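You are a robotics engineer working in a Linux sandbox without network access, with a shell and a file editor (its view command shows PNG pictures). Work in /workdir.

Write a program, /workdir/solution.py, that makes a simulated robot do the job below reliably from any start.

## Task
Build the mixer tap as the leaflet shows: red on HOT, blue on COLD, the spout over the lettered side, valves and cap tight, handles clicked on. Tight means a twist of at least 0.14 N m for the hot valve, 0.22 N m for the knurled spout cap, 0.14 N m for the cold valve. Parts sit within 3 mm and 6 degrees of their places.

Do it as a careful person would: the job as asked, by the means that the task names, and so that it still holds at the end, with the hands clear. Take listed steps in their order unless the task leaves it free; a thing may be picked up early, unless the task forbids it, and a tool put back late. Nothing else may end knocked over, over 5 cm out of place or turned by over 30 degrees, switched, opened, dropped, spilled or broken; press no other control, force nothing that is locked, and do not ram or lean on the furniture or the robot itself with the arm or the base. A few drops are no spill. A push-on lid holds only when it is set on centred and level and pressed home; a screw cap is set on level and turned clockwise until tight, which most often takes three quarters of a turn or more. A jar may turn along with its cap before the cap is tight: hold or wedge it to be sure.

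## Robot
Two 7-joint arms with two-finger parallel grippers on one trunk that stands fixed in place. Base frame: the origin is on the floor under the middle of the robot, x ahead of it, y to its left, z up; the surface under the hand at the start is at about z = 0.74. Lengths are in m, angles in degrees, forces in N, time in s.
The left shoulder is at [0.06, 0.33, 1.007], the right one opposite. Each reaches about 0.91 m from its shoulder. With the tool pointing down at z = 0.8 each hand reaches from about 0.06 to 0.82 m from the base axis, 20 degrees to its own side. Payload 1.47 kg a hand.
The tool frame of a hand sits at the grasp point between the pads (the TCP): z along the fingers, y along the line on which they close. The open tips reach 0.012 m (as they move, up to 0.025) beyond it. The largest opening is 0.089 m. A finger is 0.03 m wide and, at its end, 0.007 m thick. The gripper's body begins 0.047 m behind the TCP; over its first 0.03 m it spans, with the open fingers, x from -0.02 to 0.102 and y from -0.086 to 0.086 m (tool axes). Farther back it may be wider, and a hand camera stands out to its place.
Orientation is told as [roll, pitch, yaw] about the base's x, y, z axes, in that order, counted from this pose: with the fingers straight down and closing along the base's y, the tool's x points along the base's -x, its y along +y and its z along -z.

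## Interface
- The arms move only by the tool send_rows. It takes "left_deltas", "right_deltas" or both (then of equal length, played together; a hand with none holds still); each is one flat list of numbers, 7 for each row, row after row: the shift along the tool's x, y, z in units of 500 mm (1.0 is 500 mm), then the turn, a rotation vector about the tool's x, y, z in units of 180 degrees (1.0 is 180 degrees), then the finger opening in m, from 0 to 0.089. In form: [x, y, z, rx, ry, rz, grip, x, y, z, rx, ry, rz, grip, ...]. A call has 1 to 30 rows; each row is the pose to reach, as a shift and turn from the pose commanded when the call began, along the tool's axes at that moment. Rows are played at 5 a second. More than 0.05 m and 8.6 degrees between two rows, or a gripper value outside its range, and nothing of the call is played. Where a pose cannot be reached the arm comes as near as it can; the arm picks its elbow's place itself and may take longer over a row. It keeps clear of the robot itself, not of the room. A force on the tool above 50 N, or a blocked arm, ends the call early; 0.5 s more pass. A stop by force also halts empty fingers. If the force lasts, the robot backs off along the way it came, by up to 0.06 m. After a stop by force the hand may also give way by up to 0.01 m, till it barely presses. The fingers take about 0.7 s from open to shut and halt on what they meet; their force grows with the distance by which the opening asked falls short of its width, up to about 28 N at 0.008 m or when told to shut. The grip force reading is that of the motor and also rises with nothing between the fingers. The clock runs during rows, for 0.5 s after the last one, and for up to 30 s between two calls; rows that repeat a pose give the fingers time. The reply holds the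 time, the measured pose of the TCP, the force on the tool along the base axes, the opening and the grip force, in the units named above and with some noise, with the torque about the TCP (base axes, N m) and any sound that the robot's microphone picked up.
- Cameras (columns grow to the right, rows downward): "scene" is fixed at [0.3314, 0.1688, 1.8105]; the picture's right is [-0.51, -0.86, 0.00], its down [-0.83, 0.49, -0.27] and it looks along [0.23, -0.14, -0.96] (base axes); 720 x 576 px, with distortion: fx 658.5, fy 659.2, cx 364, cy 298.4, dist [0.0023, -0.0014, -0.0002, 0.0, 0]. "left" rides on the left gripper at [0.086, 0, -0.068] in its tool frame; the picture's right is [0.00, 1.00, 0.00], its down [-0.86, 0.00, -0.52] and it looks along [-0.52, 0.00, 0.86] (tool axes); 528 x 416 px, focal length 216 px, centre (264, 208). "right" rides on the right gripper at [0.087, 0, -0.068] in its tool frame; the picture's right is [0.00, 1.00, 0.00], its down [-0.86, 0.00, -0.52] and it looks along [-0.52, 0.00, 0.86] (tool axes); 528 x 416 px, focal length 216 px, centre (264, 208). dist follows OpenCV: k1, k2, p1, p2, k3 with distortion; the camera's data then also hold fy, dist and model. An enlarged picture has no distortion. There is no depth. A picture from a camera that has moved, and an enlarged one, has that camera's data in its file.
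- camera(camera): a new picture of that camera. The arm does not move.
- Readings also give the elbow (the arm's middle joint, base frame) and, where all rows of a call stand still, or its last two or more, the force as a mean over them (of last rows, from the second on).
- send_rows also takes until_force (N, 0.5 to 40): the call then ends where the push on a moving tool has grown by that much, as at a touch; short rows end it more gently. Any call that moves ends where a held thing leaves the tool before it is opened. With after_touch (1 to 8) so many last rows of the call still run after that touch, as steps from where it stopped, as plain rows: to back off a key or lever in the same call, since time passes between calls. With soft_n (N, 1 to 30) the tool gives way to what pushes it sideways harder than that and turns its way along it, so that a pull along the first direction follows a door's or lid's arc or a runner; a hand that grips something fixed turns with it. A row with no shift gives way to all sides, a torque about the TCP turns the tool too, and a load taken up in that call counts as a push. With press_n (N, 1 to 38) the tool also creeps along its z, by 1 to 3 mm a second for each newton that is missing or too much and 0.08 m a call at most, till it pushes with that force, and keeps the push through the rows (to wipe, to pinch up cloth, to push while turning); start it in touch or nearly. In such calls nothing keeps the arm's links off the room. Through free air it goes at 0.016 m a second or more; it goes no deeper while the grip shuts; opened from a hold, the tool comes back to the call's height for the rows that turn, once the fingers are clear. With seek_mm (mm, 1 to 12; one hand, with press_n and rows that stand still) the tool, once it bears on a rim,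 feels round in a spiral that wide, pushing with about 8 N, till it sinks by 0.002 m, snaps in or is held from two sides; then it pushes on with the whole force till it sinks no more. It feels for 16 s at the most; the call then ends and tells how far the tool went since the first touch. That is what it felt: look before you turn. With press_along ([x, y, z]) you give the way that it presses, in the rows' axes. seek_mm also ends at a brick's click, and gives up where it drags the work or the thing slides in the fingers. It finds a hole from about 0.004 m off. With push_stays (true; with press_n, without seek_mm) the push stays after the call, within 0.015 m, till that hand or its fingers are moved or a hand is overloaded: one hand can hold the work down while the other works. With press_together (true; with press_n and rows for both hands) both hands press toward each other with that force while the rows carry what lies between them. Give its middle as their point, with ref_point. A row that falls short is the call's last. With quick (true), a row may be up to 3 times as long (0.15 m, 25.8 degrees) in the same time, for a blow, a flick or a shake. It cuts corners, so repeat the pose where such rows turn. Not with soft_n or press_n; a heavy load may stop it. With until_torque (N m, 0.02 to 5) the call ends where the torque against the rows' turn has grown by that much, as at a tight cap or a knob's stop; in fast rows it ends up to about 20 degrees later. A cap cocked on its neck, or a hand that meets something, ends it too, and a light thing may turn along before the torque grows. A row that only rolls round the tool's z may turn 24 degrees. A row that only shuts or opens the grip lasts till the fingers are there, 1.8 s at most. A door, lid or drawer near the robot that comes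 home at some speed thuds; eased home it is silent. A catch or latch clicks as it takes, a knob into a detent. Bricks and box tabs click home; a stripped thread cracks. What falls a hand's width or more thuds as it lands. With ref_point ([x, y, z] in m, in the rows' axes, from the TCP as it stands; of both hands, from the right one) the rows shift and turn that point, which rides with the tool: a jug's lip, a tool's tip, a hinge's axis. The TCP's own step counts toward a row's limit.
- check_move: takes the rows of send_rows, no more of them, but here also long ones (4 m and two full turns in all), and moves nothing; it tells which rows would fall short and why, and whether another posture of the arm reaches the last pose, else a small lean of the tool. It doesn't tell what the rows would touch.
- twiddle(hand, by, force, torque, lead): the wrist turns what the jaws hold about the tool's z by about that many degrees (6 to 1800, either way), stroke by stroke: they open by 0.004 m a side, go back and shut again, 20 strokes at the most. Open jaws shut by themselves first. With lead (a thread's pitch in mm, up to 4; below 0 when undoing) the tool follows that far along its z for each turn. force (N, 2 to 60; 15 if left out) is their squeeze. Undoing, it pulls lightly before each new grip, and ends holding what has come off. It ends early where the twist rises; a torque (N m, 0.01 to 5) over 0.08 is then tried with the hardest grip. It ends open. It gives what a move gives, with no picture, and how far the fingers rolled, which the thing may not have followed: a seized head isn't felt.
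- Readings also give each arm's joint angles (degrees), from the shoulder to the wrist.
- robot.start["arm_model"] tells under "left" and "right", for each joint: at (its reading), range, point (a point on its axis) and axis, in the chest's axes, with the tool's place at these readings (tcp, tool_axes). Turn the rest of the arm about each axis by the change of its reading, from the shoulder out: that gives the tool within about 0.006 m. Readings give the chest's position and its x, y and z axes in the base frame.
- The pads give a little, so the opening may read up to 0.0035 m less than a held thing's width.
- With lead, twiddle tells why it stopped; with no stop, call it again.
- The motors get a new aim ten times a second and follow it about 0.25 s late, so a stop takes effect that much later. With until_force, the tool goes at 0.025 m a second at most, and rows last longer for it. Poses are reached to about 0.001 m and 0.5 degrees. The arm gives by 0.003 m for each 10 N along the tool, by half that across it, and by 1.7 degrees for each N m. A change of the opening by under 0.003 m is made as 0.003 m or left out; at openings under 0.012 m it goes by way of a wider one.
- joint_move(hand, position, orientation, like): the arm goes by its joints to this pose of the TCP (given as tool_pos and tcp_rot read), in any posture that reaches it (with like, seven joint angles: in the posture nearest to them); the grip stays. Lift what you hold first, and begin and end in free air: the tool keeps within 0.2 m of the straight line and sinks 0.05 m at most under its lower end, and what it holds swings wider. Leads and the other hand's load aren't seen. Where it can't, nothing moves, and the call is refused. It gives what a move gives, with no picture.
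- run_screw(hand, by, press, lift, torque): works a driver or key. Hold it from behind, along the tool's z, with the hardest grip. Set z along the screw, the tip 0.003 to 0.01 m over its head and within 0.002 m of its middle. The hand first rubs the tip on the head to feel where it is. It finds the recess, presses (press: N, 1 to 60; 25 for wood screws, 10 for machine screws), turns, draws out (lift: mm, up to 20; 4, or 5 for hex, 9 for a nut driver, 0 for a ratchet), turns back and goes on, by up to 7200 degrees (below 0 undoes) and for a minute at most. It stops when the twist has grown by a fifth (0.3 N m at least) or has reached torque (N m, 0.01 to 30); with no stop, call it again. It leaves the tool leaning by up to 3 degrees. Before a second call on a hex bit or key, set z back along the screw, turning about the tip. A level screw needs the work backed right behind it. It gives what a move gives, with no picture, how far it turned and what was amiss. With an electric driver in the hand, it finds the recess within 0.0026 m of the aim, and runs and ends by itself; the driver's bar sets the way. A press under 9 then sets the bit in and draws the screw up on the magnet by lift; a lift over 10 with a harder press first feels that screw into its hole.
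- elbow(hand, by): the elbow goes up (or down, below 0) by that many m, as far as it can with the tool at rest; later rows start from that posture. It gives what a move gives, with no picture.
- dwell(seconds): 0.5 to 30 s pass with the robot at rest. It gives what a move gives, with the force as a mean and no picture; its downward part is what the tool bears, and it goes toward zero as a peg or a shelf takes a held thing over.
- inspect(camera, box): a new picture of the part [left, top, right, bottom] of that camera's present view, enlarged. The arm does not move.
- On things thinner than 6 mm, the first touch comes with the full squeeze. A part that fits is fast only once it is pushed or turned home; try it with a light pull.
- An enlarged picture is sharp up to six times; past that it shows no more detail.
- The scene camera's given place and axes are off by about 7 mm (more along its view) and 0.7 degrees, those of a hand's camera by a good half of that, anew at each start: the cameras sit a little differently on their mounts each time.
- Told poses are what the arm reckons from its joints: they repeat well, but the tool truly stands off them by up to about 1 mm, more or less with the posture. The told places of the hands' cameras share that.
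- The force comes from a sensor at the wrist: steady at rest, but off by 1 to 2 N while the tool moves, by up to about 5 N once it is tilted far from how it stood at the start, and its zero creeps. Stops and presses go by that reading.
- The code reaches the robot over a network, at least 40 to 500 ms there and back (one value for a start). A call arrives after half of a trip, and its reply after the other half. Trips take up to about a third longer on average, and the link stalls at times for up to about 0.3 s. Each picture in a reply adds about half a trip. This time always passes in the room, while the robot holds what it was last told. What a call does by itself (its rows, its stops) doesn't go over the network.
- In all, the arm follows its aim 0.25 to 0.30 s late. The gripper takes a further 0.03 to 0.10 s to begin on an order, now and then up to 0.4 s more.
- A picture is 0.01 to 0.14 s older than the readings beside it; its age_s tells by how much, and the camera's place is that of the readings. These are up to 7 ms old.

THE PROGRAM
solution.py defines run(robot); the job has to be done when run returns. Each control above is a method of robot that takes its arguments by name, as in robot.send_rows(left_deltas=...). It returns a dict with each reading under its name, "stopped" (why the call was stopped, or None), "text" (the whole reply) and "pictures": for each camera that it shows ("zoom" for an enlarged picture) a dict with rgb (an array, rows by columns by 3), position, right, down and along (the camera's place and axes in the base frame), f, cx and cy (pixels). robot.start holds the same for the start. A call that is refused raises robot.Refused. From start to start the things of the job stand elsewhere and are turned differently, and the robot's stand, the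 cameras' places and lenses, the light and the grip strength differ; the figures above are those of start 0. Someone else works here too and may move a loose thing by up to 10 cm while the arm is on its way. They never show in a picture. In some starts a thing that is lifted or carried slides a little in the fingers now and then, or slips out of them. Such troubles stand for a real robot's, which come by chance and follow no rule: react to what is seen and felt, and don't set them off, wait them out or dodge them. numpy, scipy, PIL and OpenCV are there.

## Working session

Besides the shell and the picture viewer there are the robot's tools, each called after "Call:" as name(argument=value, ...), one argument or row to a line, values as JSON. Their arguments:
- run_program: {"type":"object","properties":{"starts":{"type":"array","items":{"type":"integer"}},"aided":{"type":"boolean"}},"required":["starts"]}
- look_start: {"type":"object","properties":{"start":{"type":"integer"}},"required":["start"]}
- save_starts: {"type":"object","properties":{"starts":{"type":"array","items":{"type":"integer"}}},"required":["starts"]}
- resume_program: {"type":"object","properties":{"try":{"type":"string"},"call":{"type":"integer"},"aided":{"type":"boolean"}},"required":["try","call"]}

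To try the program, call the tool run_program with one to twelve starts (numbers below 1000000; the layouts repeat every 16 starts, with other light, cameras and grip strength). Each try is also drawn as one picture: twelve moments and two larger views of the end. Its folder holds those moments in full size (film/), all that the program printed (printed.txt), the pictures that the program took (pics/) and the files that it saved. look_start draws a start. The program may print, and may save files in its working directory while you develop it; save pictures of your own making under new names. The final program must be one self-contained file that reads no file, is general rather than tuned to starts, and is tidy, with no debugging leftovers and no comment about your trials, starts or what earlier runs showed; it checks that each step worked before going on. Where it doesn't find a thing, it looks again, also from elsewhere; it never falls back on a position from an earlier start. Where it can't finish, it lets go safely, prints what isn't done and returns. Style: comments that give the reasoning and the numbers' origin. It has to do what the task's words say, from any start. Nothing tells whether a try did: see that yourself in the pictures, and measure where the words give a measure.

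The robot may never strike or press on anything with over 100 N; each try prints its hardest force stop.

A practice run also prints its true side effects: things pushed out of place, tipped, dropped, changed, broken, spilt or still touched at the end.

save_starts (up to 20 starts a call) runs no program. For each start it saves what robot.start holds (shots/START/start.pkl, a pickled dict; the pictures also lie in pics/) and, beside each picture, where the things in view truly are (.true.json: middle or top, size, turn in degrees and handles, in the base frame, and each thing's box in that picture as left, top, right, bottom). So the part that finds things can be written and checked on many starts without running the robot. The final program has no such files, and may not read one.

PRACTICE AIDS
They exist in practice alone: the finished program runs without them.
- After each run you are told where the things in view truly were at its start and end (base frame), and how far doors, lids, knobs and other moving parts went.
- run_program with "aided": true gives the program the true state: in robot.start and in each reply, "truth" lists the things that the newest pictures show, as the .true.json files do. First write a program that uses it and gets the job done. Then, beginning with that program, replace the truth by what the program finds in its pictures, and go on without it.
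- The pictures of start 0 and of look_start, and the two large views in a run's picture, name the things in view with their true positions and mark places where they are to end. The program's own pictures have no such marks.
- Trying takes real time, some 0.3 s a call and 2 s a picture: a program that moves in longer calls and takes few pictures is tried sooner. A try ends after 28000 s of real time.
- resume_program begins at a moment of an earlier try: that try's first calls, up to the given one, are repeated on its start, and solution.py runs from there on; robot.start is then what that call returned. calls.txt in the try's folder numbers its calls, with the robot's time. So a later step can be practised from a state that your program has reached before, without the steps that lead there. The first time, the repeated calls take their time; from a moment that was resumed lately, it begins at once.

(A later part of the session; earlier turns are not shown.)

```bash
cd /workdir; for s in 96 98 100 102 103 105 107 110; do echo "-- $s"; grep -E "^DROP|^examine|^FAILED|^shoved|^(red|blue|base|shr|gl|sp|cap|Look|Draw|Not).*\.$" runs/022_start$s/log.txt | grep -vE "forced drop|capped" | sed -E 's/\.0([],])/\1/g; s/, /,/g; s/examine/ex/; s/stopped in row.*/stopped/' | cut -c1-110; done
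```

```text
-- 96
blue valve on COLD: the fingers met something beside the valve.
ex #241 valve [368,53,755] True [368,54,753] 90 [0.77,0.77,0.77] 28s
DROP shroud at [370,51,888]
ex #395 shroud [373,41,758] True [373,43,758] 0 [0.77,0.77,0.77] 11s
DROP handle at [645,84,888]
ex #513 handle [634,66,787] True [628,67,787] 180 [0.67,0.67,0.67] 41s
ex #529 handle [370,-99,754] True [371,-100,754] 180 [0.71,0.71,0.71] 36s
blue handle on COLD: the fingers missed the handle.
ex #582 handle [384,-90,754] True [384,-90,754] 180 [0.75,0.75,0.76] 34s
ex #598 handle [370,-50,768] True [370,-50,768] 89 [0.65,0.65,0.65] 37s
DROP spout at [366,-134,891]
ex #724 spout [899,-198,766] True [893,-127,921] 92 [0.64,0.65,0.8] 64s
spout on the post: no way to grip the spout.
ex #774 spout [837,-281,766] False  9 [0.46,0.5,0.52] 56s
ex #782 spout [410,-182,773] True [378,-154,755] 90 [0.56,0.57,0.57] 50s
DROP cap at [635,410,892]
ex #869 cap [633,391,756] True [633,391,755] 1 [0.71,0.71,0.71] 10s
-- 98
DROP shroud at [621,-1,862]
ex #308 shroud [632,16,762] True [630,17,762] 0 [0.74,0.74,0.74] 12s
DROP handle at [663,-23,861]
ex #409 handle [664,-24,758] True [663,-23,758] 0 [0.72,0.72,0.72] 39s
DROP spout at [410,-134,891]
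ex #531 spout [848,-164,773] False  0 [0.6,0.61,0.63] 49s
ex #539 spout [442,-94,773] True [431,-54,755] 91 [0.56,0.58,0.58] 47s
-- 100
blue valve on COLD: the fingers met something beside the valve.
ex #245 valve [374,-101,757] True [373,-104,753] 90 [0.75,0.75,0.75] 25s
DROP shroud at [491,100,856]
ex #402 shroud [533,140,758] True [532,140,758] 180 [0.8,0.8,0.8] 13s
ex #420 shroud [451,-101,760] True [449,-101,761] 89 [0.59,0.59,0.59] 12s
DROP handle at [532,157,857]
ex #583 handle [522,90,754] True [522,89,757] 54 [0.67,0.67,0.67] 36s
DROP spout at [490,136,892]
ex #710 spout [828,-218,766] False  10 [0.35,0.37,0.42] 55s
ex #718 spout [514,34,773] False  0 [0.33,0.34,0.36] 53s
ex #726 spout [266,682,773] False  0 [0.43,0.45,0.48] 54s
ex #733 spout [648,165,773] False  0 [0.29,0.29,0.31] 97s
ex #739 spout [530,122,773] False  0 [0.3,0.3,0.33] 84s
ex #745 spout [514,170,773] False  0 [0.32,0.32,0.35] 87s
ex #751 spout [578,258,806] False  0 [0.26,0.26,0.26] 96s
ex #759 spout [746,-118,777] False  0 [0.33,0.33,0.34] 46s
spout on the post: the spout is not to be seen.
ex #809 spout [911,-160,766] False  12 [0.43,0.44,0.44] 51s
ex #817 spout [514,34,773] False  0 [0.34,0.35,0.37] 54s
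ex #823 spout [522,130,773] False  0 [0.32,0.33,0.34] 66s
ex #829 spout [647,165,773] False  0 [0.29,0.29,0.3] 114s
ex #835 spout [522,178,773] False  0 [0.3,0.31,0.31] 93s
ex #841 spout [578,258,806] False  0 [0.41,0.41,0.42] 107s
ex #849 spout [746,-118,777] False  0 [0.33,0.33,0.33] 56s
ex #857 spout [546,226,806] False  0 [0.32,0.32,0.37] 106s
spout on the post: the spout is not to be seen.
ex #911 spout [845,-161,766] False  12 [0.4,0.41,0.41] 58s
ex #919 spout [514,42,773] False  0 [0.34,0.35,0.35] 61s
ex #925 spout [530,122,773] False  0 [0.3,0.3,0.3] 85s
ex #931 spout [647,165,773] False  0 [0.33,0.34,0.34] 117s
ex #937 spout [514,170,773] False  0 [0.27,0.28,0.35] 98s
ex #943 spout [578,266,806] False  0 [0.07,0.09,0.17] 124s
ex #951 spout [746,-118,777] False  0 [0.34,0.34,0.34] 62s
ex #959 spout [538,210,806] False  0 [0.3,0.3,0.3] 108s
spout on the post: the spout is not to be seen.
ex #1043 spout [820,-220,773] False  0 [0.4,0.42,0.45] 58s
ex #1051 spout [514,34,773] False  0 [0.35,0.37,0.37] 63s
ex #1059 spout [274,674,773] False  0 [0.35,0.36,0.36] 61s
ex #1066 spout [647,166,773] False  0 [0.28,0.29,0.3] 112s
ex #1072 spout [530,122,773] False  0 [0.31,0.31,0.31] 80s
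ex #1078 spout [514,170,773] False  0 [0.26,0.26,0.26] 104s
ex #1086 spout [242,706,773] False  0 [0.37,0.38,0.38] 60s
ex #1092 spout [210,650,773] False  0 [0.4,0.43,0.43] 58s
spout on the post: the spout is not to be seen.
FAILED spout on the post
ex #1146 spout [829,-214,766] False  12 [0.34,0.34,0.37] 54s
ex #1154 spout [514,34,773] False  0 [0.35,0.36,0.38] 58s
ex #1160 spout [266,682,773] False  0 [0.4,0.42,0.42] 54s
ex #1167 spout [648,164,773] False  0 [0.29,0.3,0.3] 102s
ex #1173 spout [522,122,773] False  0 [0.24,0.24,0.24] 70s
ex #1181 spout [514,170,773] False  0 [0.25,0.25,0.25] 100s
ex #1187 spout [578,258,806] False  0 [0.37,0.38,0.41] 104s
ex #1195 spout [746,-118,777] False  0 [0.33,0.33,0.33] 54s
spout on the post: the spout is not to be seen.
ex #1243 spout [668,555,771] False  9 [0.2,0.2,0.2] 54s
ex #1250 spout [514,34,773] False  0 [0.35,0.35,0.37] 54s
ex #1256 spout [522,130,773] False  0 [0.33,0.33,0.34] 73s
ex #1262 spout [647,164,773] False  0 [0.29,0.29,0.29] 114s
ex #1268 spout [522,178,773] False  0 [0.29,0.29,0.3] 108s
ex #1274 spout [578,258,806] False  0 [0.42,0.43,0.43] 112s
ex #1282 spout [746,-118,777] False  0 [0.33,0.34,0.35] 54s
ex #1290 spout [522,82,773] False  0 [0.02,0.03,0.04] 58s
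spout on the post: the spout is not to be seen.
ex #1342 spout [213,635,766] False  13 [0.36,0.37,0.37] 56s
ex #1349 spout [514,42,773] False  0 [0.34,0.36,0.36] 52s
ex #1355 spout [530,122,773] False  0 [0.23,0.24,0.24] 69s
ex #1363 spout [647,165,773] False  0 [0.29,0.29,0.29] 96s
ex #1369 spout [514,170,773] False  0 [0.22,0.22,0.24] 86s
ex #1375 spout [578,266,806] False  0 [0.2,0.2,0.2] 97s
ex #1383 spout [746,-118,777] False  0 [0.33,0.34,0.34] 47s
ex #1391 spout [538,210,806] False  0 [0.3,0.3,0.32] 92s
spout on the post: the spout is not to be seen.
ex #1474 spout [514,34,773] False  0 [0.35,0.35,0.36] 53s
ex #1480 spout [530,122,773] False  0 [0.29,0.31,0.33] 76s
ex #1486 spout [647,166,773] False  0 [0.29,0.29,0.3] 101s
ex #1494 spout [274,674,773] False  0 [0.41,0.43,0.43] 54s
ex #1501 spout [514,170,773] False  0 [0.28,0.29,0.29] 84s
ex #1507 spout [578,258,806] False  0 [0.41,0.41,0.41] 91s
ex #1513 spout [210,530,773] False  0 [0.54,0.55,0.58] 48s
spout on the post: the spout is not to be seen.
FAILED spout on the post
Not done: spout on the post,cap on the post.
-- 102
base ring on COLD: the fingers met something beside the base ring.
ex #141 base ring [629,-76,750] True [627,-77,749] 1 [0.76,0.76,0.76] 17s
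red valve on HOT: the left arm stopped
ex #213 valve [385,-80,756] True [383,-82,753] 90 [0.78,0.78,0.78] 27s
DROP shroud at [522,-63,785]
ex #423 shroud [530,-54,762] True [528,-52,769] 27 [0.74,0.74,0.74] 12s
DROP handle at [681,113,861]
ex #535 handle [210,642,754] False  0 [0.19,0.19,0.21] 35s
ex #541 handle [242,674,754] False  0 [0.19,0.19,0.19] 31s
ex #548 handle [680,115,754] False  0 [0.22,0.22,0.22] 37s
ex #554 handle [754,234,787] False  0 [0.28,0.34,0.35] 34s
ex #562 handle [858,-438,754] False  0 [0.14,0.14,0.15] 35s
Looking for the handle: the left arm fell short.
Looking for the handle: the left arm fell short.
blue handle on COLD: the handle is not to be seen.
blue handle on COLD: the left arm fell short.
ex #621 handle [674,-22,758] False  0 [0.17,0.18,0.2] 37s
ex #629 handle [678,115,754] False  0 [0.21,0.21,0.21] 40s
blue handle on COLD: the handle is not to be seen.
ex #711 handle [210,642,754] False  0 [0.2,0.22,0.23] 35s
ex #717 handle [242,674,754] False  0 [0.18,0.19,0.2] 32s
ex #724 handle [679,113,754] False  0 [0.21,0.21,0.22] 45s
ex #730 handle [754,234,787] False  0 [0.28,0.28,0.36] 49s
ex #738 handle [858,-430,754] False  0 [0.14,0.15,0.16] 38s
ex #746 handle [210,522,754] False  0 [0.16,0.17,0.18] 31s
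ex #754 handle [674,-22,758] False  0 [0.17,0.18,0.19] 34s
blue handle on COLD: the handle is not to be seen.
FAILED blue handle on COLD
DROP spout at [569,234,887]
ex #846 spout [867,-170,766] False  13 [0.49,0.51,0.52] 58s
ex #854 spout [474,210,773] True [458,170,755] 90 [0.59,0.59,0.59] 52s
spout on the post: the fingers met something beside the spout.
ex #908 spout [876,-125,773] False  0 [0.48,0.5,0.51] 59s
ex #915 spout [442,122,773] False  0 [0.28,0.3,0.31] 55s
ex #923 spout [466,210,773] False  0 [0.27,0.27,0.32] 51s
ex #929 spout [704,198,773] False  0 [0.19,0.21,0.23] 91s
ex #935 spout [498,242,773] False  0 [0.27,0.28,0.28] 59s
ex #942 spout [442,170,773] True [457,173,755] 90 [0.59,0.6,0.6] 58s
DROP cap at [677,490,892]
ex #1028 cap [678,465,755] True [678,464,749] 180 [0.72,0.72,0.73] 11s
ex #1046 cap [411,-101,759] False  90 [0.43,0.44,0.44] 7s
cap on the post: the cap has rolled away.
ex #1095 cap [402,-110,752] False  0 [0.33,0.33,0.33] 7s
ex #1101 cap [698,-110,756] False  0 [0.24,0.27,0.27] 9s
ex #1109 cap [704,198,752] False  0 [0.35,0.35,0.36] 13s
ex #1115 cap [778,706,752] False  0 [0.16,0.16,0.17] 9s
ex #1122 cap [770,282,784] True [733,282,808] 3 [0.65,0.7,0.71] 13s
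cap on the post: no way to grip the cap.
ex #1174 cap [402,-110,752] False  0 [0.32,0.33,0.33] 8s
ex #1180 cap [698,-110,756] False  0 [0.21,0.23,0.4] 8s
ex #1188 cap [704,198,752] False  0 [0.36,0.36,0.38] 10s
ex #1194 cap [602,186,752] False  0 [0.36,0.37,0.4] 13s
ex #1201 cap [378,-70,752] False  0 [0.36,0.36,0.36] 9s
ex #1207 cap [378,-150,752] False  0 [0.3,0.3,0.3] 8s
ex #1215 cap [426,-150,752] False  0 [0.31,0.31,0.33] 8s
cap on the post: the cap is not to be seen.
ex #1297 cap [402,-102,752] False  0 [0.32,0.32,0.32] 9s
ex #1305 cap [610,186,752] False  0 [0.35,0.35,0.38] 15s
ex #1311 cap [705,198,752] False  0 [0.33,0.34,0.36] 14s
ex #1317 cap [210,650,752] False  0 [0.29,0.31,0.32] 8s
ex #1325 cap [698,-110,756] False  0 [0.23,0.26,0.52] 8s
ex #1333 cap [250,674,752] False  0 [0.38,0.4,0.4] 8s
ex #1341 cap [402,-150,752] False  0 [0.29,0.29,0.32] 8s
cap on the post: the cap is not to be seen.
FAILED cap on the post
Not done: blue handle on COLD,cap on the post.
-- 103
base ring on HOT: the base ring is not where it was.
ex #126 base ring [551,473,750] True [550,473,750] 0 [0.75,0.75,0.75] 14s
ex #134 base ring [582,-22,750] True [580,-22,750] 0 [0.82,0.82,0.82] 16s
DROP shroud at [390,437,823]
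ex #363 shroud [580,-192,762] True [580,-192,762] 0 [0.77,0.77,0.77] 12s
ex #371 shroud [388,436,758] True [387,437,759] 0 [0.75,0.75,0.75] 13s
DROP handle at [675,-23,862]
ex #498 handle [742,-25,758] True [745,-24,758] 179 [0.82,0.82,0.82] 41s
ex #518 handle [411,-100,768] True [408,-102,768] 91 [0.67,0.67,0.67] 36s
DROP spout at [679,-110,780]
ex #653 spout [863,-170,766] False  13 [0.64,0.67,0.68] 56s
ex #660 spout [634,-110,777] False  0 [0.25,0.26,0.31] 51s
ex #666 spout [602,-190,777] False  0 [0.23,0.23,0.23] 50s
ex #674 spout [585,214,773] False  0 [0.24,0.24,0.26] 113s
ex #682 spout [690,-110,777] False  0 [0.15,0.15,0.16] 51s
ex #688 spout [610,-70,777] False  0 [0.24,0.24,0.26] 51s
ex #696 spout [210,522,773] False  0 [0.28,0.29,0.29] 50s
ex #704 spout [634,-158,777] False  0 [0.04,0.05,0.1] 57s
spout on the post: the spout is not to be seen.
ex #754 spout [887,-141,773] False  0 [0.55,0.57,0.57] 47s
ex #761 spout [634,-102,777] True [622,-145,759] 90 [0.63,0.63,0.63] 45s
spout on the post: the fingers met something beside the spout.
ex #819 spout [887,-151,766] True [973,-219,814] 92 [0.6,0.67,0.7] 56s
spout on the post: no way to grip the spout.
spout on the post: the deck is not to be seen.
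FAILED spout on the post
spout on the post: the deck is not to be seen.
ex #985 spout [852,-158,773] False  0 [0.53,0.53,0.54] 56s
ex #992 spout [634,-102,777] True [622,-145,759] 90 [0.61,0.64,0.64] 56s
spout on the post: the fingers met something beside the spout.
ex #1050 spout [844,-301,773] False  0 [0.41,0.42,0.46] 57s
ex #1057 spout [634,-110,777] False  0 [0.27,0.28,0.52] 63s
ex #1063 spout [602,-198,777] False  0 [0.17,0.18,0.24] 62s
ex #1071 spout [585,214,773] False  0 [0.24,0.24,0.25] 124s
ex #1079 spout [690,-110,777] False  0 [0.22,0.23,0.23] 60s
ex #1085 spout [610,-70,777] False  0 [0.22,0.23,0.54] 53s
ex #1093 spout [674,418,777] False  0 [0.04,0.04,0.04] 58s
ex #1101 spout [674,-22,777] True [622,-145,758] 90 [0.58,0.59,0.59] 54s
ex #1186 cap [674,599,756] True [675,597,755] 0 [0.74,0.74,0.75] 9s
-- 105
base ring on COLD: the fingers missed the base ring.
ex #142 base ring [544,-60,750] True [543,-59,750] 0 [0.81,0.81,0.81] 16s
DROP shroud at [449,101,823]
ex #383 shroud [448,96,758] True [449,96,759] 0 [0.77,0.77,0.77] 12s
DROP handle at [661,423,829]
ex #454 handle [662,422,758] True [662,422,758] 0 [0.75,0.75,0.75] 36s
DROP spout at [497,161,890]
ex #609 spout [876,-167,766] True [961,-228,813] 91 [0.75,0.76,0.76] 51s
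spout on the post: no way to grip the spout.
spout on the post: the deck is not to be seen.
ex #702 spout [903,-153,765] True [978,-35,886] 69 [0.73,0.74,0.77] 62s
spout on the post: no way to grip the spout.
ex #784 spout [928,-216,766] False  10 [0.86,0.87,0.89] 49s
ex #791 spout [386,66,773] False  0 [0.28,0.28,0.3] 47s
ex #799 spout [450,130,773] False  0 [0.3,0.31,0.31] 85s
ex #805 spout [590,205,773] False  0 [0.26,0.27,0.3] 97s
ex #813 spout [418,98,773] True [425,109,756] 90 [0.61,0.61,0.61] 49s
spout on the post: the fingers met something beside the spout.
FAILED spout on the post
ex #875 spout [920,-209,766] False  13 [0.55,0.56,0.56] 59s
ex #882 spout [386,66,773] False  0 [0.29,0.29,0.29] 50s
ex #890 spout [450,130,773] False  0 [0.29,0.29,0.29] 56s
ex #896 spout [592,205,773] False  0 [0.28,0.29,0.29] 111s
ex #904 spout [418,98,773] True [425,110,755] 90 [0.61,0.61,0.61] 56s
spout on the post: the fingers met something beside the spout.
spout on the post: the deck is not to be seen.
ex #1011 spout [433,85,767] True [435,82,765] 11 [0.64,0.64,0.64] 62s
spout on the post: the fingers met something beside the spout.
ex #1097 spout [434,84,765] True [435,82,765] 11 [0.67,0.67,0.67] 61s
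Not done: cap on the post.
-- 107
blue valve on COLD: the valve is not where it was.
ex #237 valve [456,15,753] True [458,14,753] 89 [0.74,0.74,0.74] 28s
blue valve on COLD: the left arm stopped
ex #306 valve [395,148,753] True [395,146,753] 89 [0.75,0.75,0.75] 25s
blue valve on COLD: the right arm stopped
ex #366 valve [424,141,753] True [424,139,753] 89 [0.74,0.74,0.74] 28s
DROP shroud at [363,476,823]
ex #489 shroud [579,-192,762] True [579,-192,763] 0 [0.76,0.76,0.76] 12s
ex #497 shroud [368,471,758] True [368,469,758] 1 [0.7,0.7,0.7] 13s
shroud on HOT: the left arm stopped
ex #554 shroud [579,-190,762] True [579,-191,763] 0 [0.79,0.79,0.79] 12s
ex #562 shroud [458,506,758] True [461,498,758] 180 [0.73,0.73,0.73] 11s
ex #580 shroud [411,-100,758] True [410,-99,759] 180 [0.78,0.78,0.79] 11s
ex #600 shroud [370,-102,760] True [369,-101,760] 90 [0.59,0.6,0.6] 13s
shroud on HOT: the left arm fell short.
ex #654 shroud [578,-191,762] True [579,-192,763] 0 [0.78,0.78,0.78] 14s
ex #662 shroud [370,-102,758] True [369,-101,760] 90 [0.58,0.58,0.58] 13s
DROP handle at [693,352,862]
ex #769 handle [698,338,754] True [699,339,766] 26 [0.64,0.64,0.64] 40s
DROP spout at [560,26,785]
ex #922 spout [920,-213,766] True [1006,-349,774] 124 [0.64,0.64,0.64] 61s
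spout on the post: no way to grip the spout.
ex #972 spout [803,-174,766] False  10 [0.35,0.36,0.38] 47s
ex #979 spout [514,-62,777] False  0 [0.24,0.24,0.24] 51s
ex #987 spout [490,42,773] False  0 [0.2,0.21,0.21] 53s
ex #993 spout [636,219,773] False  0 [0.2,0.21,0.22] 104s
ex #1001 spout [690,-110,777] False  0 [0.01,0.03,0.16] 45s
ex #1009 spout [498,90,773] False  0 [0.34,0.35,0.36] 72s
ex #1015 spout [530,154,806] False  0 [0.25,0.25,0.26] 92s
ex #1023 spout [490,-6,773] False  0 [0.28,0.28,0.28] 54s
spout on the post: the spout is not to be seen.
ex #1079 spout [871,-293,766] False  11 [0.59,0.6,0.6] 58s
ex #1086 spout [514,-62,777] False  0 [0.23,0.24,0.25] 59s
ex #1094 spout [490,42,773] False  0 [0.23,0.23,0.24] 55s
ex #1100 spout [634,221,773] False  0 [] 127s
ex #1108 spout [698,-110,777] False  0 [0.16,0.17,0.19] 54s
ex #1116 spout [514,82,773] False  0 [0.35,0.35,0.37] 81s
ex #1122 spout [530,138,773] False  0 [0.26,0.29,0.31] 96s
ex #1130 spout [490,-22,773] False  0 [0.25,0.25,0.26] 59s
spout on the post: the spout is not to be seen.
ex #1212 spout [921,-219,766] False  14 [0.58,0.58,0.62] 61s
ex #1219 spout [514,-62,777] False  0 [0.22,0.22,0.23] 59s
ex #1227 spout [490,42,773] False  0 [0.34,0.35,0.36] 59s
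ex #1233 spout [636,221,773] False  0 [0.23,0.25,0.25] 110s
ex #1240 spout [514,82,773] False  0 [0.32,0.33,0.34] 80s
ex #1248 spout [698,-110,777] False  0 [0.02,0.02,0.03] 55s
ex #1256 spout [530,146,773] False  0 [0.26,0.26,0.3] 102s
ex #1264 spout [490,-22,773] False  0 [0.34,0.34,0.35] 58s
spout on the post: the spout is not to be seen.
FAILED spout on the post
ex #1320 spout [925,-219,766] True [1053,-286,811] 127 [0.63,0.63,0.66] 60s
spout on the post: no way to grip the spout.
ex #1370 spout [804,-170,766] False  10 [0.35,0.35,0.51] 57s
ex #1377 spout [514,-62,777] False  0 [0.22,0.25,0.25] 58s
ex #1385 spout [490,42,773] False  0 [0.35,0.35,0.35] 57s
ex #1391 spout [636,221,773] False  0 [0.25,0.26,0.26] 106s
ex #1399 spout [690,-110,777] False  0 [0.01,0.03,0.16] 53s
ex #1407 spout [498,90,773] False  0 [0.33,0.34,0.36] 72s
ex #1413 spout [778,706,773] False  0 [0.21,0.24,0.24] 53s
ex #1420 spout [530,154,806] False  0 [0.26,0.26,0.27] 86s
spout on the post: the spout is not to be seen.
ex #1474 spout [888,-151,766] True [967,-216,812] 91 [0.62,0.66,0.68] 53s
spout on the post: no way to grip the spout.
ex #1556 spout [922,-222,766] False  14 [0.61,0.61,0.62] 53s
ex #1563 spout [514,-62,777] False  0 [0.27,0.27,0.27] 53s
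ex #1571 spout [498,50,773] False  0 [0.35,0.36,0.37] 54s
ex #1577 spout [636,221,773] False  0 [] 117s
ex #1585 spout [698,-110,777] False  0 [0.02,0.02,0.03] 56s
ex #1593 spout [506,98,773] False  0 [0.33,0.34,0.34] 81s
ex #1599 spout [530,146,773] False  0 [0.3,0.3,0.31] 92s
ex #1606 spout [474,10,773] True [508,-2,762] 96 [0.6,0.6,0.6] 52s
Not done: cap on the post.
-- 110
DROP shroud at [523,381,874]
shroud on HOT: the deck is not to be seen.
ex #366 shroud [631,-342,762] True [630,-342,762] 0 [0.72,0.72,0.72] 11s
ex #374 shroud [482,98,791] False  0 [0.32,0.33,0.33] 14s
ex #381 shroud [490,2,791] False  0 [0.34,0.37,0.38] 16s
ex #387 shroud [687,78,758] False  0 [0.47,0.48,0.48] 18s
ex #393 shroud [666,122,791] False  0 [0.36,0.37,0.38] 14s
ex #399 shroud [858,706,758] False  0 [0.47,0.48,0.49] 13s
ex #406 shroud [610,74,791] False  0 [0.37,0.39,0.4] 15s
ex #412 shroud [546,490,762] True [546,491,764] 90 [0.63,0.63,0.63] 13s
DROP handle at [690,291,828]
ex #519 handle [689,290,758] True [690,291,757] 0 [0.72,0.72,0.72] 39s
DROP spout at [485,-108,891]
ex #700 spout [398,768,766] False  12 [0.28,0.28,0.28] 49s
ex #708 spout [410,-102,773] True [422,-56,754] 91 [0.5,0.53,0.53] 49s
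spout on the post: something is under the spout.
ex #770 spout [846,-270,773] False  0 [0.27,0.34,0.36] 50s
ex #778 spout [402,-94,773] True [420,-57,754] 91 [0.53,0.55,0.55] 47s
spout on the post: the fingers met something beside the spout.
ex #832 spout [338,674,766] False  13 [0.29,0.29,0.31] 57s
ex #839 spout [402,-102,773] True [420,-57,754] 91 [0.53,0.55,0.55] 43s
ex #857 spout [487,-140,755] False  90 [0.47,0.48,0.48] 45s
spout on the post: the spout has rolled away.
ex #937 spout [220,604,766] False  17 [0.35,0.35,0.35] 51s
ex #945 spout [474,-86,773] False  0 [0.45,0.46,0.46] 60s
ex #951 spout [522,-182,773] False  0 [0.2,0.2,0.21] 54s
ex #959 spout [624,56,773] False  0 [0.27,0.27,0.27] 96s
ex #967 spout [266,706,773] False  0 [0.3,0.3,0.3] 51s
ex #974 spout [442,-118,773] False  0 [0.27,0.27,0.28] 56s
ex #980 spout [210,594,773] False  0 [0.3,0.3,0.31] 54s
ex #988 spout [282,658,773] False  0 [0.37,0.37,0.37] 56s
spout on the post: the spout is not to be seen.
FAILED spout on the post
ex #1040 spout [401,768,766] False  12 [0.25,0.26,0.26] 62s
ex #1048 spout [474,-86,773] False  0 [0.44,0.44,0.46] 70s
ex #1054 spout [522,-182,773] False  0 [0.24,0.24,0.25] 57s
ex #1062 spout [624,55,773] False  0 [0.27,0.27,0.27] 108s
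ex #1068 spout [266,698,773] False  0 [0.28,0.31,0.31] 58s
ex #1075 spout [442,-118,773] True [485,-142,754] 90 [0.29,0.36,0.53] 55s
Not done: cap on the post.
```

```bash
cd /workdir; ls; ls dev dev/src; wc -l dev/src/*; cat dev/build.py; python3 dev/build.py; wc -l solution.py
```

```text
dev
pics
runs
shots
show_truth.py
solution.py
start0
dev:
aid.py
aid2.py
ba.py
build.py
calls.py
cases.txt
cmd.py
core.py
d1.py
d2.py
d3.py
d4.py
d5.py
dry.py
dry2.py
dryall.sh
e1.py
e2.py
ex.py
lay0.pkl
lay2.pkl
lay3.pkl
lay5.pkl
lib0.py
lo.py
meas.py
meas2.py
mont.py
off.py
pv.py
replay.py
rg.py
shapefit.py
shapefit2.py
sn.py
src
src_old1
src_old2
src_old3
src_old4
src_old5
sv.py
t1.py
t10.py
t11.py
t12.py
t13.py
t14.py
t15.py
t16.py
t17.py
t18.py
t19.py
t2.py
t20.py
t3.py
t4.py
t5.py
t6.py
t7.py
t8.py
t9.py
top.py
tr.py
tw.py
v.pkl
v2.pkl
x1.py
x2.py
x3.py
x4.py
x5.py
x6.py
x7.py
xl.npy

dev/src:
a_geometry.py
b_models.py
c_vision.py
d_arm.py
e_plan.py
f_bench.py
g_job.py
h_steps.py
   252 dev/src/a_geometry.py
   119 dev/src/b_models.py
   239 dev/src/c_vision.py
   189 dev/src/d_arm.py
   128 dev/src/e_plan.py
   427 dev/src/f_bench.py
   237 dev/src/g_job.py
   400 dev/src/h_steps.py
  1991 total
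import sys,glob
s=''.join(open(f).read() for f in sorted(glob.glob('/workdir/dev/src/*.py')))
open('/workdir/dev/core.py','w').write(s)
for f in sys.argv[1:]: s+='\n'+open(f).read()
open('/workdir/solution.py','w').write(s)
1991 solution.py
```

```bash
cd /workdir; cat dev/src/a_geometry.py dev/src/b_models.py
```

```text
"""Build the mixer tap as its leaflet shows.

Every thing on the table has a small measured model: edges for the cameras and
solids for clearance.  The hand cameras are calibrated on the deck, each part is
found by fitting its edges, and it is looked at again before it is gripped, in
the fingers, and after it is let go.  Lengths are in mm and angles in degrees;
metres appear only in the calls to the robot.  Poses are 4 x 4 matrices.
"""
import itertools
from functools import cached_property, lru_cache

import cv2
import numpy as np
from scipy.spatial.transform import Rotation

TABLE = 740.0       # height of the table top, from the robot's description
UP = np.array([0.0, 0.0, 1.0])
HERE = np.zeros((1, 3))


class Trouble(Exception):
    """A step went wrong in a way that a fresh look and a new attempt may mend."""


# ------------------------------------------------------------------ geometry

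def shift(x=0.0, y=0.0, z=0.0):
    pose = np.eye(4)
    pose[:3, 3] = x, y, z
    return pose


def turn(x=0.0, y=0.0, z=0.0):
    """The turn given by a rotation vector in degrees."""
    pose = np.eye(4)
    pose[:3, :3] = cv2.Rodrigues(np.radians([x, y, z], dtype=float))[0]
    return pose


def turn_of(pose):
    return Rotation.from_matrix(pose[:3, :3]).as_rotvec(degrees=True)


def inverse(pose):
    return shift(*(-pose[:3, 3] @ pose[:3, :3])) @ axes_of(pose).T


def axes_of(pose):
    axes = np.eye(4)
    axes[:3, :3] = pose[:3, :3]
    return axes


def apply(pose, points):
    return np.asarray(points, float) @ pose[:3, :3].T + pose[:3, 3]


def length(vectors):
    return np.sqrt(np.einsum('...i,...i', vectors, vectors))


def unit(vectors):
    vectors = np.asarray(vectors, float)
    return vectors / np.maximum(length(vectors), 1e-9)[..., None]


def bearing(vector):
    return np.degrees(np.arctan2(vector[1], vector[0]))


def between(a, b):
    return np.degrees(np.arccos(np.clip(unit(a) @ unit(b), -1, 1)))


def wrapped(angle, period=360.0):
    return (angle + period / 2) % period - period / 2


def swing(a, b):
    """The shortest turn that takes direction a to direction b."""
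    return turn(*(unit(np.cross(a, b)) * between(a, b)))


def frame_of(y, z):
    """Axes with y along a direction, and z as near to another as may be."""
    x, axes = unit(np.cross(y, z)), np.eye(4)
    axes[:3, :3] = np.c_[x, unit(y), np.cross(x, unit(y))]
    return axes


def grid(*ranges):
    return np.stack(np.meshgrid(*ranges, indexing='ij'), -1).reshape(-1, len(ranges))


def steps(half, step):
    count = int(round(half / step))
    return np.arange(-count, count + 1) * float(step)


class Shape:
    """Edges that a camera can see and solids that take up room, in a thing's own frame."""

    def __init__(self):
        self.points, self.tangents = np.zeros((0, 3)), np.zeros((0, 3))
        self.rods, self.balls, self.solids = [], [], []
        self.skin = np.zeros((0, 3))        # points on the solids, for clearance tests

    def _edge(self, points, tangents):
        self.points = np.vstack([self.points, points])
        self.tangents = np.vstack([self.tangents, np.broadcast_to(tangents, points.shape)])

    def _solid(self, distance, skin):
        self.solids.append(distance)
        self.skin = np.vstack([self.skin, skin])
        self.middle = (self.skin.min(0) + self.skin.max(0)) / 2
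        self.radius = length(self.skin - self.middle).max()

    @staticmethod
    def _spokes(count):
        angle = np.arange(count) * 2 * np.pi / count
        return np.c_[np.cos(angle), np.sin(angle), np.zeros(count)]

    def circles(self, *radius_height, at=(0, 0)):
        for radius, z in radius_height:
            spokes = self._spokes(int(16 + 1.3 * radius))
            self._edge(spokes * radius + [*at, z], np.cross(UP, spokes))
        return self

    def line(self, a, b, count):
        # The ends are left out, because corners are rounded.
        a, b = np.array(a, float), np.array(b, float)
        self._edge(np.linspace(a, b, count + 2)[1:-1], unit(b - a))
        return self

    def polygon(self, corners, count):
        for a, b in zip(corners, np.roll(corners, 1, axis=0)):
            self.line(a, b, count)
        return self

    def rod(self, a, b, radius, count=7):
        """A round bar, of which the camera sees two outlines that depend on where it stands."""
        self.rods.append((np.linspace(a, b, count + 2)[1:-1], unit(np.subtract(b, a)), radius))
        return self

    def tube(self, inner, outer, low, high, at=(0, 0)):
        def distance(p):
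            r = np.hypot(p[..., 0] - at[0], p[..., 1] - at[1])
            radial = np.maximum(r - outer, inner - r) if inner else r - outer
            axial = np.maximum(p[..., 2] - high, low - p[..., 2])
            return (np.hypot(np.maximum(radial, 0), np.maximum(axial, 0))
                    + np.minimum(np.maximum(radial, axial), 0))
        levels = np.linspace(low, high, int((high - low) / 12) + 2)
        self._solid(distance, np.vstack([self._spokes(18) * outer + [*at, z] for z in levels]))
        return self

    def box(self, low, high, pose=np.eye(4), pitch=12):
        low, high = np.minimum(low, high), np.maximum(low, high)
        back = inverse(pose)

        def distance(p):
            out = np.abs(apply(back, p) - (low + high) / 2) - (high - low) / 2
            return length(np.maximum(out, 0)) + np.minimum(out.max(-1), 0)
        lattice = grid(*[np.linspace(a, b, int((b - a) / pitch) + 2) for a, b in zip(low, high)])
        self._solid(distance, apply(pose, lattice[((lattice == low) | (lattice == high)).any(1)]))
        return self

    def capsule(self, a, b, radius):
        a, b = np.array(a, float), np.array(b, float)

        def distance(p):
            along = np.clip((p - a) @ (b - a) / max((b - a) @ (b - a), 1e-9), 0, 1)
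            return length(p - a - along[..., None] * (b - a)) - radius
        core = np.linspace(a, b, int(length(b - a) / 12) + 1 + bool((a != b).any()))
        rays = unit([r for r in grid(*[(-1, 0, 1)] * 3) if 0 < np.abs(r).sum() < 3])
        self._solid(distance, (core[:, None] + rays * radius).reshape(-1, 3))
        return self

    def add(self, other, pose):
        """Take in another shape that sits at a pose on this one."""
        back = inverse(pose)
        self._edge(apply(pose, other.points), other.tangents @ pose[:3, :3].T)
        self.rods += [(apply(pose, core), pose[:3, :3] @ axis, r) for core, axis, r in other.rods]
        self.balls += [(apply(pose, centre), r) for centre, r in other.balls]
        self._solid(lambda p: other.distance(apply(back, p)), apply(pose, other.skin))
        return self

    def distance(self, points):
        return np.min([solid(points) for solid in self.solids], axis=0)

    def outline(self, eye):
        """Edge points and their tangents as seen from `eye`, hidden ones included."""
        points, tangents = [self.points], [self.tangents]
        for core, axis, radius in self.rods:
            out = eye - core[0] - axis * ((eye - core[0]) @ axis)
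            ratio = min(radius / max(length(out), 1e-6), 1.0)
            for side in (-1, 1):
                across = side * np.cross(axis, unit(out)) * np.sqrt(1 - ratio ** 2)
                points.append(core + radius * (unit(out) * ratio + across))
                tangents.append(np.tile(axis, (len(core), 1)))
        for centre, radius in self.balls:
            spokes = apply(swing(UP, eye - centre), self._spokes(14))
            points.append(centre + spokes * radius)
            tangents.append(np.cross(unit(eye - centre), spokes))
        return np.vstack(points), np.vstack(tangents)


class Body:
    """A shape at a pose in the robot's base frame."""

    def __init__(self, shape, pose, name='', colour=None):
        self.shape, self.pose, self.name, self.colour = shape, pose, name, colour
        self.kind = name, colour

    @property
    def middle(self):
        return apply(self.pose, self.shape.middle)

    @property
    def hub(self):
        """The point of its axis that is half way up."""
        return apply(self.pose, self.shape.middle * UP)

    @property
    def tilt(self):
        return between(self.pose[:3, 2], UP)

    def at(self, pose):
        return Body(self.shape, pose, self.name, self.colour)

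    def skin(self):
        return apply(self.pose, self.shape.skin)

    def distance(self, points, cap=30.0):
        """Signed distance of the points from this body, counted up to `cap`."""
        local = apply(inverse(self.pose), points)
        near = ((local > self.shape.skin.min(0) - cap)
                & (local < self.shape.skin.max(0) + cap)).all(-1)
        result = np.full(near.shape, cap)
        if near.any():
            result[near] = np.minimum(self.shape.distance(local[near]), cap)
        return result


def gap(body, others):
    """The least distance from a body to the table and to the other bodies."""
    skin = body.skin()
    least = skin[:, 2].min() - TABLE
    for other in others:
        if length(other.middle - body.middle) < other.shape.radius + body.shape.radius + 30:
            least = min(least, other.distance(skin).min())
    return least


# -------------------------------------------------------------------- models
# All sizes were measured on enlarged pictures of the parts.  A part's origin is the
# middle of its foot and its z is its axis; the deck's x runs from HOT to COLD and
# its lettered side is towards -y.

FITTING = {'red': (-88.0, 15.0), 'blue': (88.0, 15.0), 'post': (0.0, 15.0)}
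LABEL = {'red': np.array([-88.0, -38.0, 33.7]), 'blue': np.array([88.0, -38.0, 33.7])}
FLOORS = {'tray': (150, 140, 4), 'deck': (125, 60, 33)}     # half length, half width, height


def rectangle(middle, half_x, half_y):
    return np.array([[-1, -1, 0], [1, -1, 0], [1, 1, 0], [-1, 1, 0]]) * [half_x, half_y, 0] + middle


def deck_shape():
    shape = Shape().box((-125, -60, 0), FLOORS['deck'], pitch=20)
    for colour in LABEL:
        at = FITTING[colour]
        shape.polygon(rectangle(LABEL[colour], 22.2, 11.05), 14)
        shape.circles((14, 58), (12, 58), (10.75, 56.7), (15.5, 56.5), (15.5, 33), at=at)
        shape.rod((*at, 33), (*at, 56), 15.5)
        shape.tube(10.75, 15.5, 30, 56.5, at).tube(12, 14, 50, 58, at)
    at = FITTING['post']
    shape.circles((6.5, 108), (8, 95), (11, 92.7), (11, 41), (20, 41), (22, 39), at=at)
    shape.rod((*at, 41), (*at, 92), 11, 12).rod((*at, 95), (*at, 106), 8, 4)
    return shape.tube(0, 21, 33, 41, at).tube(0, 11, 41, 93, at).tube(0, 7.7, 93, 107, at)


def valve_shape():
    shape = Shape().circles((8.8, 0), (3, 56))
    shape.rod((0, 0, 2), (0, 0, 16), 10.1).rod((0, 0, 34), (0, 0, 55), 4, 9)
    corners = np.array([apply(turn(z=60 * k), (0, 15.0, 0)) for k in range(6)])
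    shape.polygon(corners + 16 * UP, 6).polygon(corners + 33 * UP, 6)
    for corner in corners:
        shape.line(corner + 16 * UP, corner + 33 * UP, 8)
    for k in range(3):      # three crossed slabs make the hexagon, 26 across its flats
        shape.box((-13, -7.5, 16), (13, 7.5, 33.5), turn(z=60 * k))
    return shape.tube(0, 9.7, 0.5, 16).tube(0, 4, 33, 55.5)


def handle_shape():
    shape = Shape().circles((9, 28), (10.9, 0)).rod((0, 0, 0), (0, 0, 16), 10.9, 5)
    for k in range(4):
        root, neck, ball = (apply(turn(z=90 * k), (r, 0, 18.2)) for r in (10.5, 17.5, 22.6))
        shape.rod(root, neck, 4.2, 3).capsule(root, neck, 4.2).capsule(ball, ball, 5.85)
        shape.balls.append((ball, 5.85))
    return shape.tube(0, 10.9, 0, 26).tube(0, 9, 26, 28)


def barrel_shape():
    shape = Shape().circles((19, 45), (13, 45), (11.5, 43.5), (19, 0))
    return shape.rod((0, 0, 0), (0, 0, 45), 19, 10).tube(11.5, 19, 0, 44.5)


def spout_shape():
    """The neck runs along +x."""
    shape = barrel_shape()
    neck = [(x, 0, z) for x, z in ((24, 24), (36, 24), (72, 58), (110, 58), (116, 50), (116, 38))]
    for a, b in zip(neck, neck[1:]):
        shape.capsule(a, b, 8.9)
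        if length(np.subtract(a, b)) > 11:
            shape.rod(a, b, 8.9, int(length(np.subtract(a, b)) / 4))
    shape.circles((10.4, 21.5), (10.4, 35.6), at=(116, 0)).tube(0, 10.4, 21.5, 35.6, (116, 0))
    return shape.rod((116, 0, 21), (116, 0, 36), 10.4, 4)


def tray_shape():
    shape = Shape().box((-150, -140, 0), FLOORS['tray'], pitch=100)
    for side in (-1, 1):
        shape.box((side * 150, -140, 0), (side * 145, 140, 14), pitch=100)
        shape.box((-150, side * 140, 0), (150, side * 135, 14), pitch=100)
    return shape.polygon(rectangle((0, 0, 14), 149, 139), 24)


def leaflet_shape():
    """An A3 card on a stand that leans back along +x from its lower edge."""
    lean = shift(z=6) @ turn(y=30)
    shape = Shape().box((0, -210, -6), (4, 210, 297), lean, pitch=100)
    corners = [(0, -210, 0), (0, 210, 0), (0, 210, 297), (0, -210, 297)]
    return shape.polygon(apply(lean, corners), 30)


SHAPES = {
    'deck': deck_shape(), 'valve': valve_shape(), 'handle': handle_shape(),
    'spout': spout_shape(), 'barrel': barrel_shape(), 'tray': tray_shape(), 'leaflet': leaflet_shape(),
    'base ring': Shape().circles((23, 12), (16.2, 12), (26, 9), (26, 0), (16.2, 1.5))
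                        .tube(16.2, 26, 0, 9).tube(16.2, 23, 9, 12),
    'glide ring': Shape().circles((19, 9), (11.6, 8), (19, 0), (11.6, 1)).tube(11.6, 19, 0, 9),
    'shroud': Shape().circles((5.1, 36), (19, 34.2), (20.5, 0), (17.6, 0))
                     .rod((0, 0, 0), (0, 0, 30), 20.5, 9).tube(17.6, 20.5, 0, 4)
                     .tube(0, 20.5, 4, 31).tube(5.1, 19, 31, 34.2).tube(5.1, 8, 34, 36),
    'cap': Shape().circles((19, 16.8), (19, 0)).rod((0, 0, 1), (0, 0, 16), 19, 6)
                  .tube(0, 18.8, 0, 16.8).tube(0, 12, 16, 20.5).tube(0, 4, 20, 23),
    'collar': Shape().circles((15, 9.8), (10.9, 8.8), (15, 0)).tube(10.9, 15, 0, 9.8),
    'peg': Shape().tube(0, 9, 0, 21),
}


def tip_reach(width):
    """How far the finger tips stand beyond the tool point.  The fingers swing on links of
    55 mm, which gives the 12 mm (open) to 25 mm of the robot's description."""
    return np.sqrt(55 ** 2 - (width / 2 - 9) ** 2) - 30


def hand_shape(width, camera):
    """The gripper at an opening, with its camera (a pose in the tool's frame) and the wrist."""
    shape, half, tip = Shape(), width / 2, tip_reach(width)
    for side in (-1, 1):
        shape.box((-15, side * half, tip - 46), (15, side * (half + 7), tip), pitch=4)
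        shape.box((-9, side * (half + 7), tip - 46), (9, side * (half + 14), tip - 7), pitch=7)
        shape.box((-14, side * half, tip - 62), (14, side * (half + 20), tip - 40), pitch=9)
        shape.box((-8, side * half, -90), (8, side * (half + 42), tip - 58))
    shape.box((-22, -52, -85), (22, 52, -47), pitch=9)
    shape.box((-38, -55, -160), (38, 55, -85), pitch=20)
    shape.box((-60, -18, -128), (-30, 18, -76))
    shape.box((-17, -17, -26), (17, 17, 12), camera, pitch=9)
    return shape.tube(0, 48, -300, -160)
```

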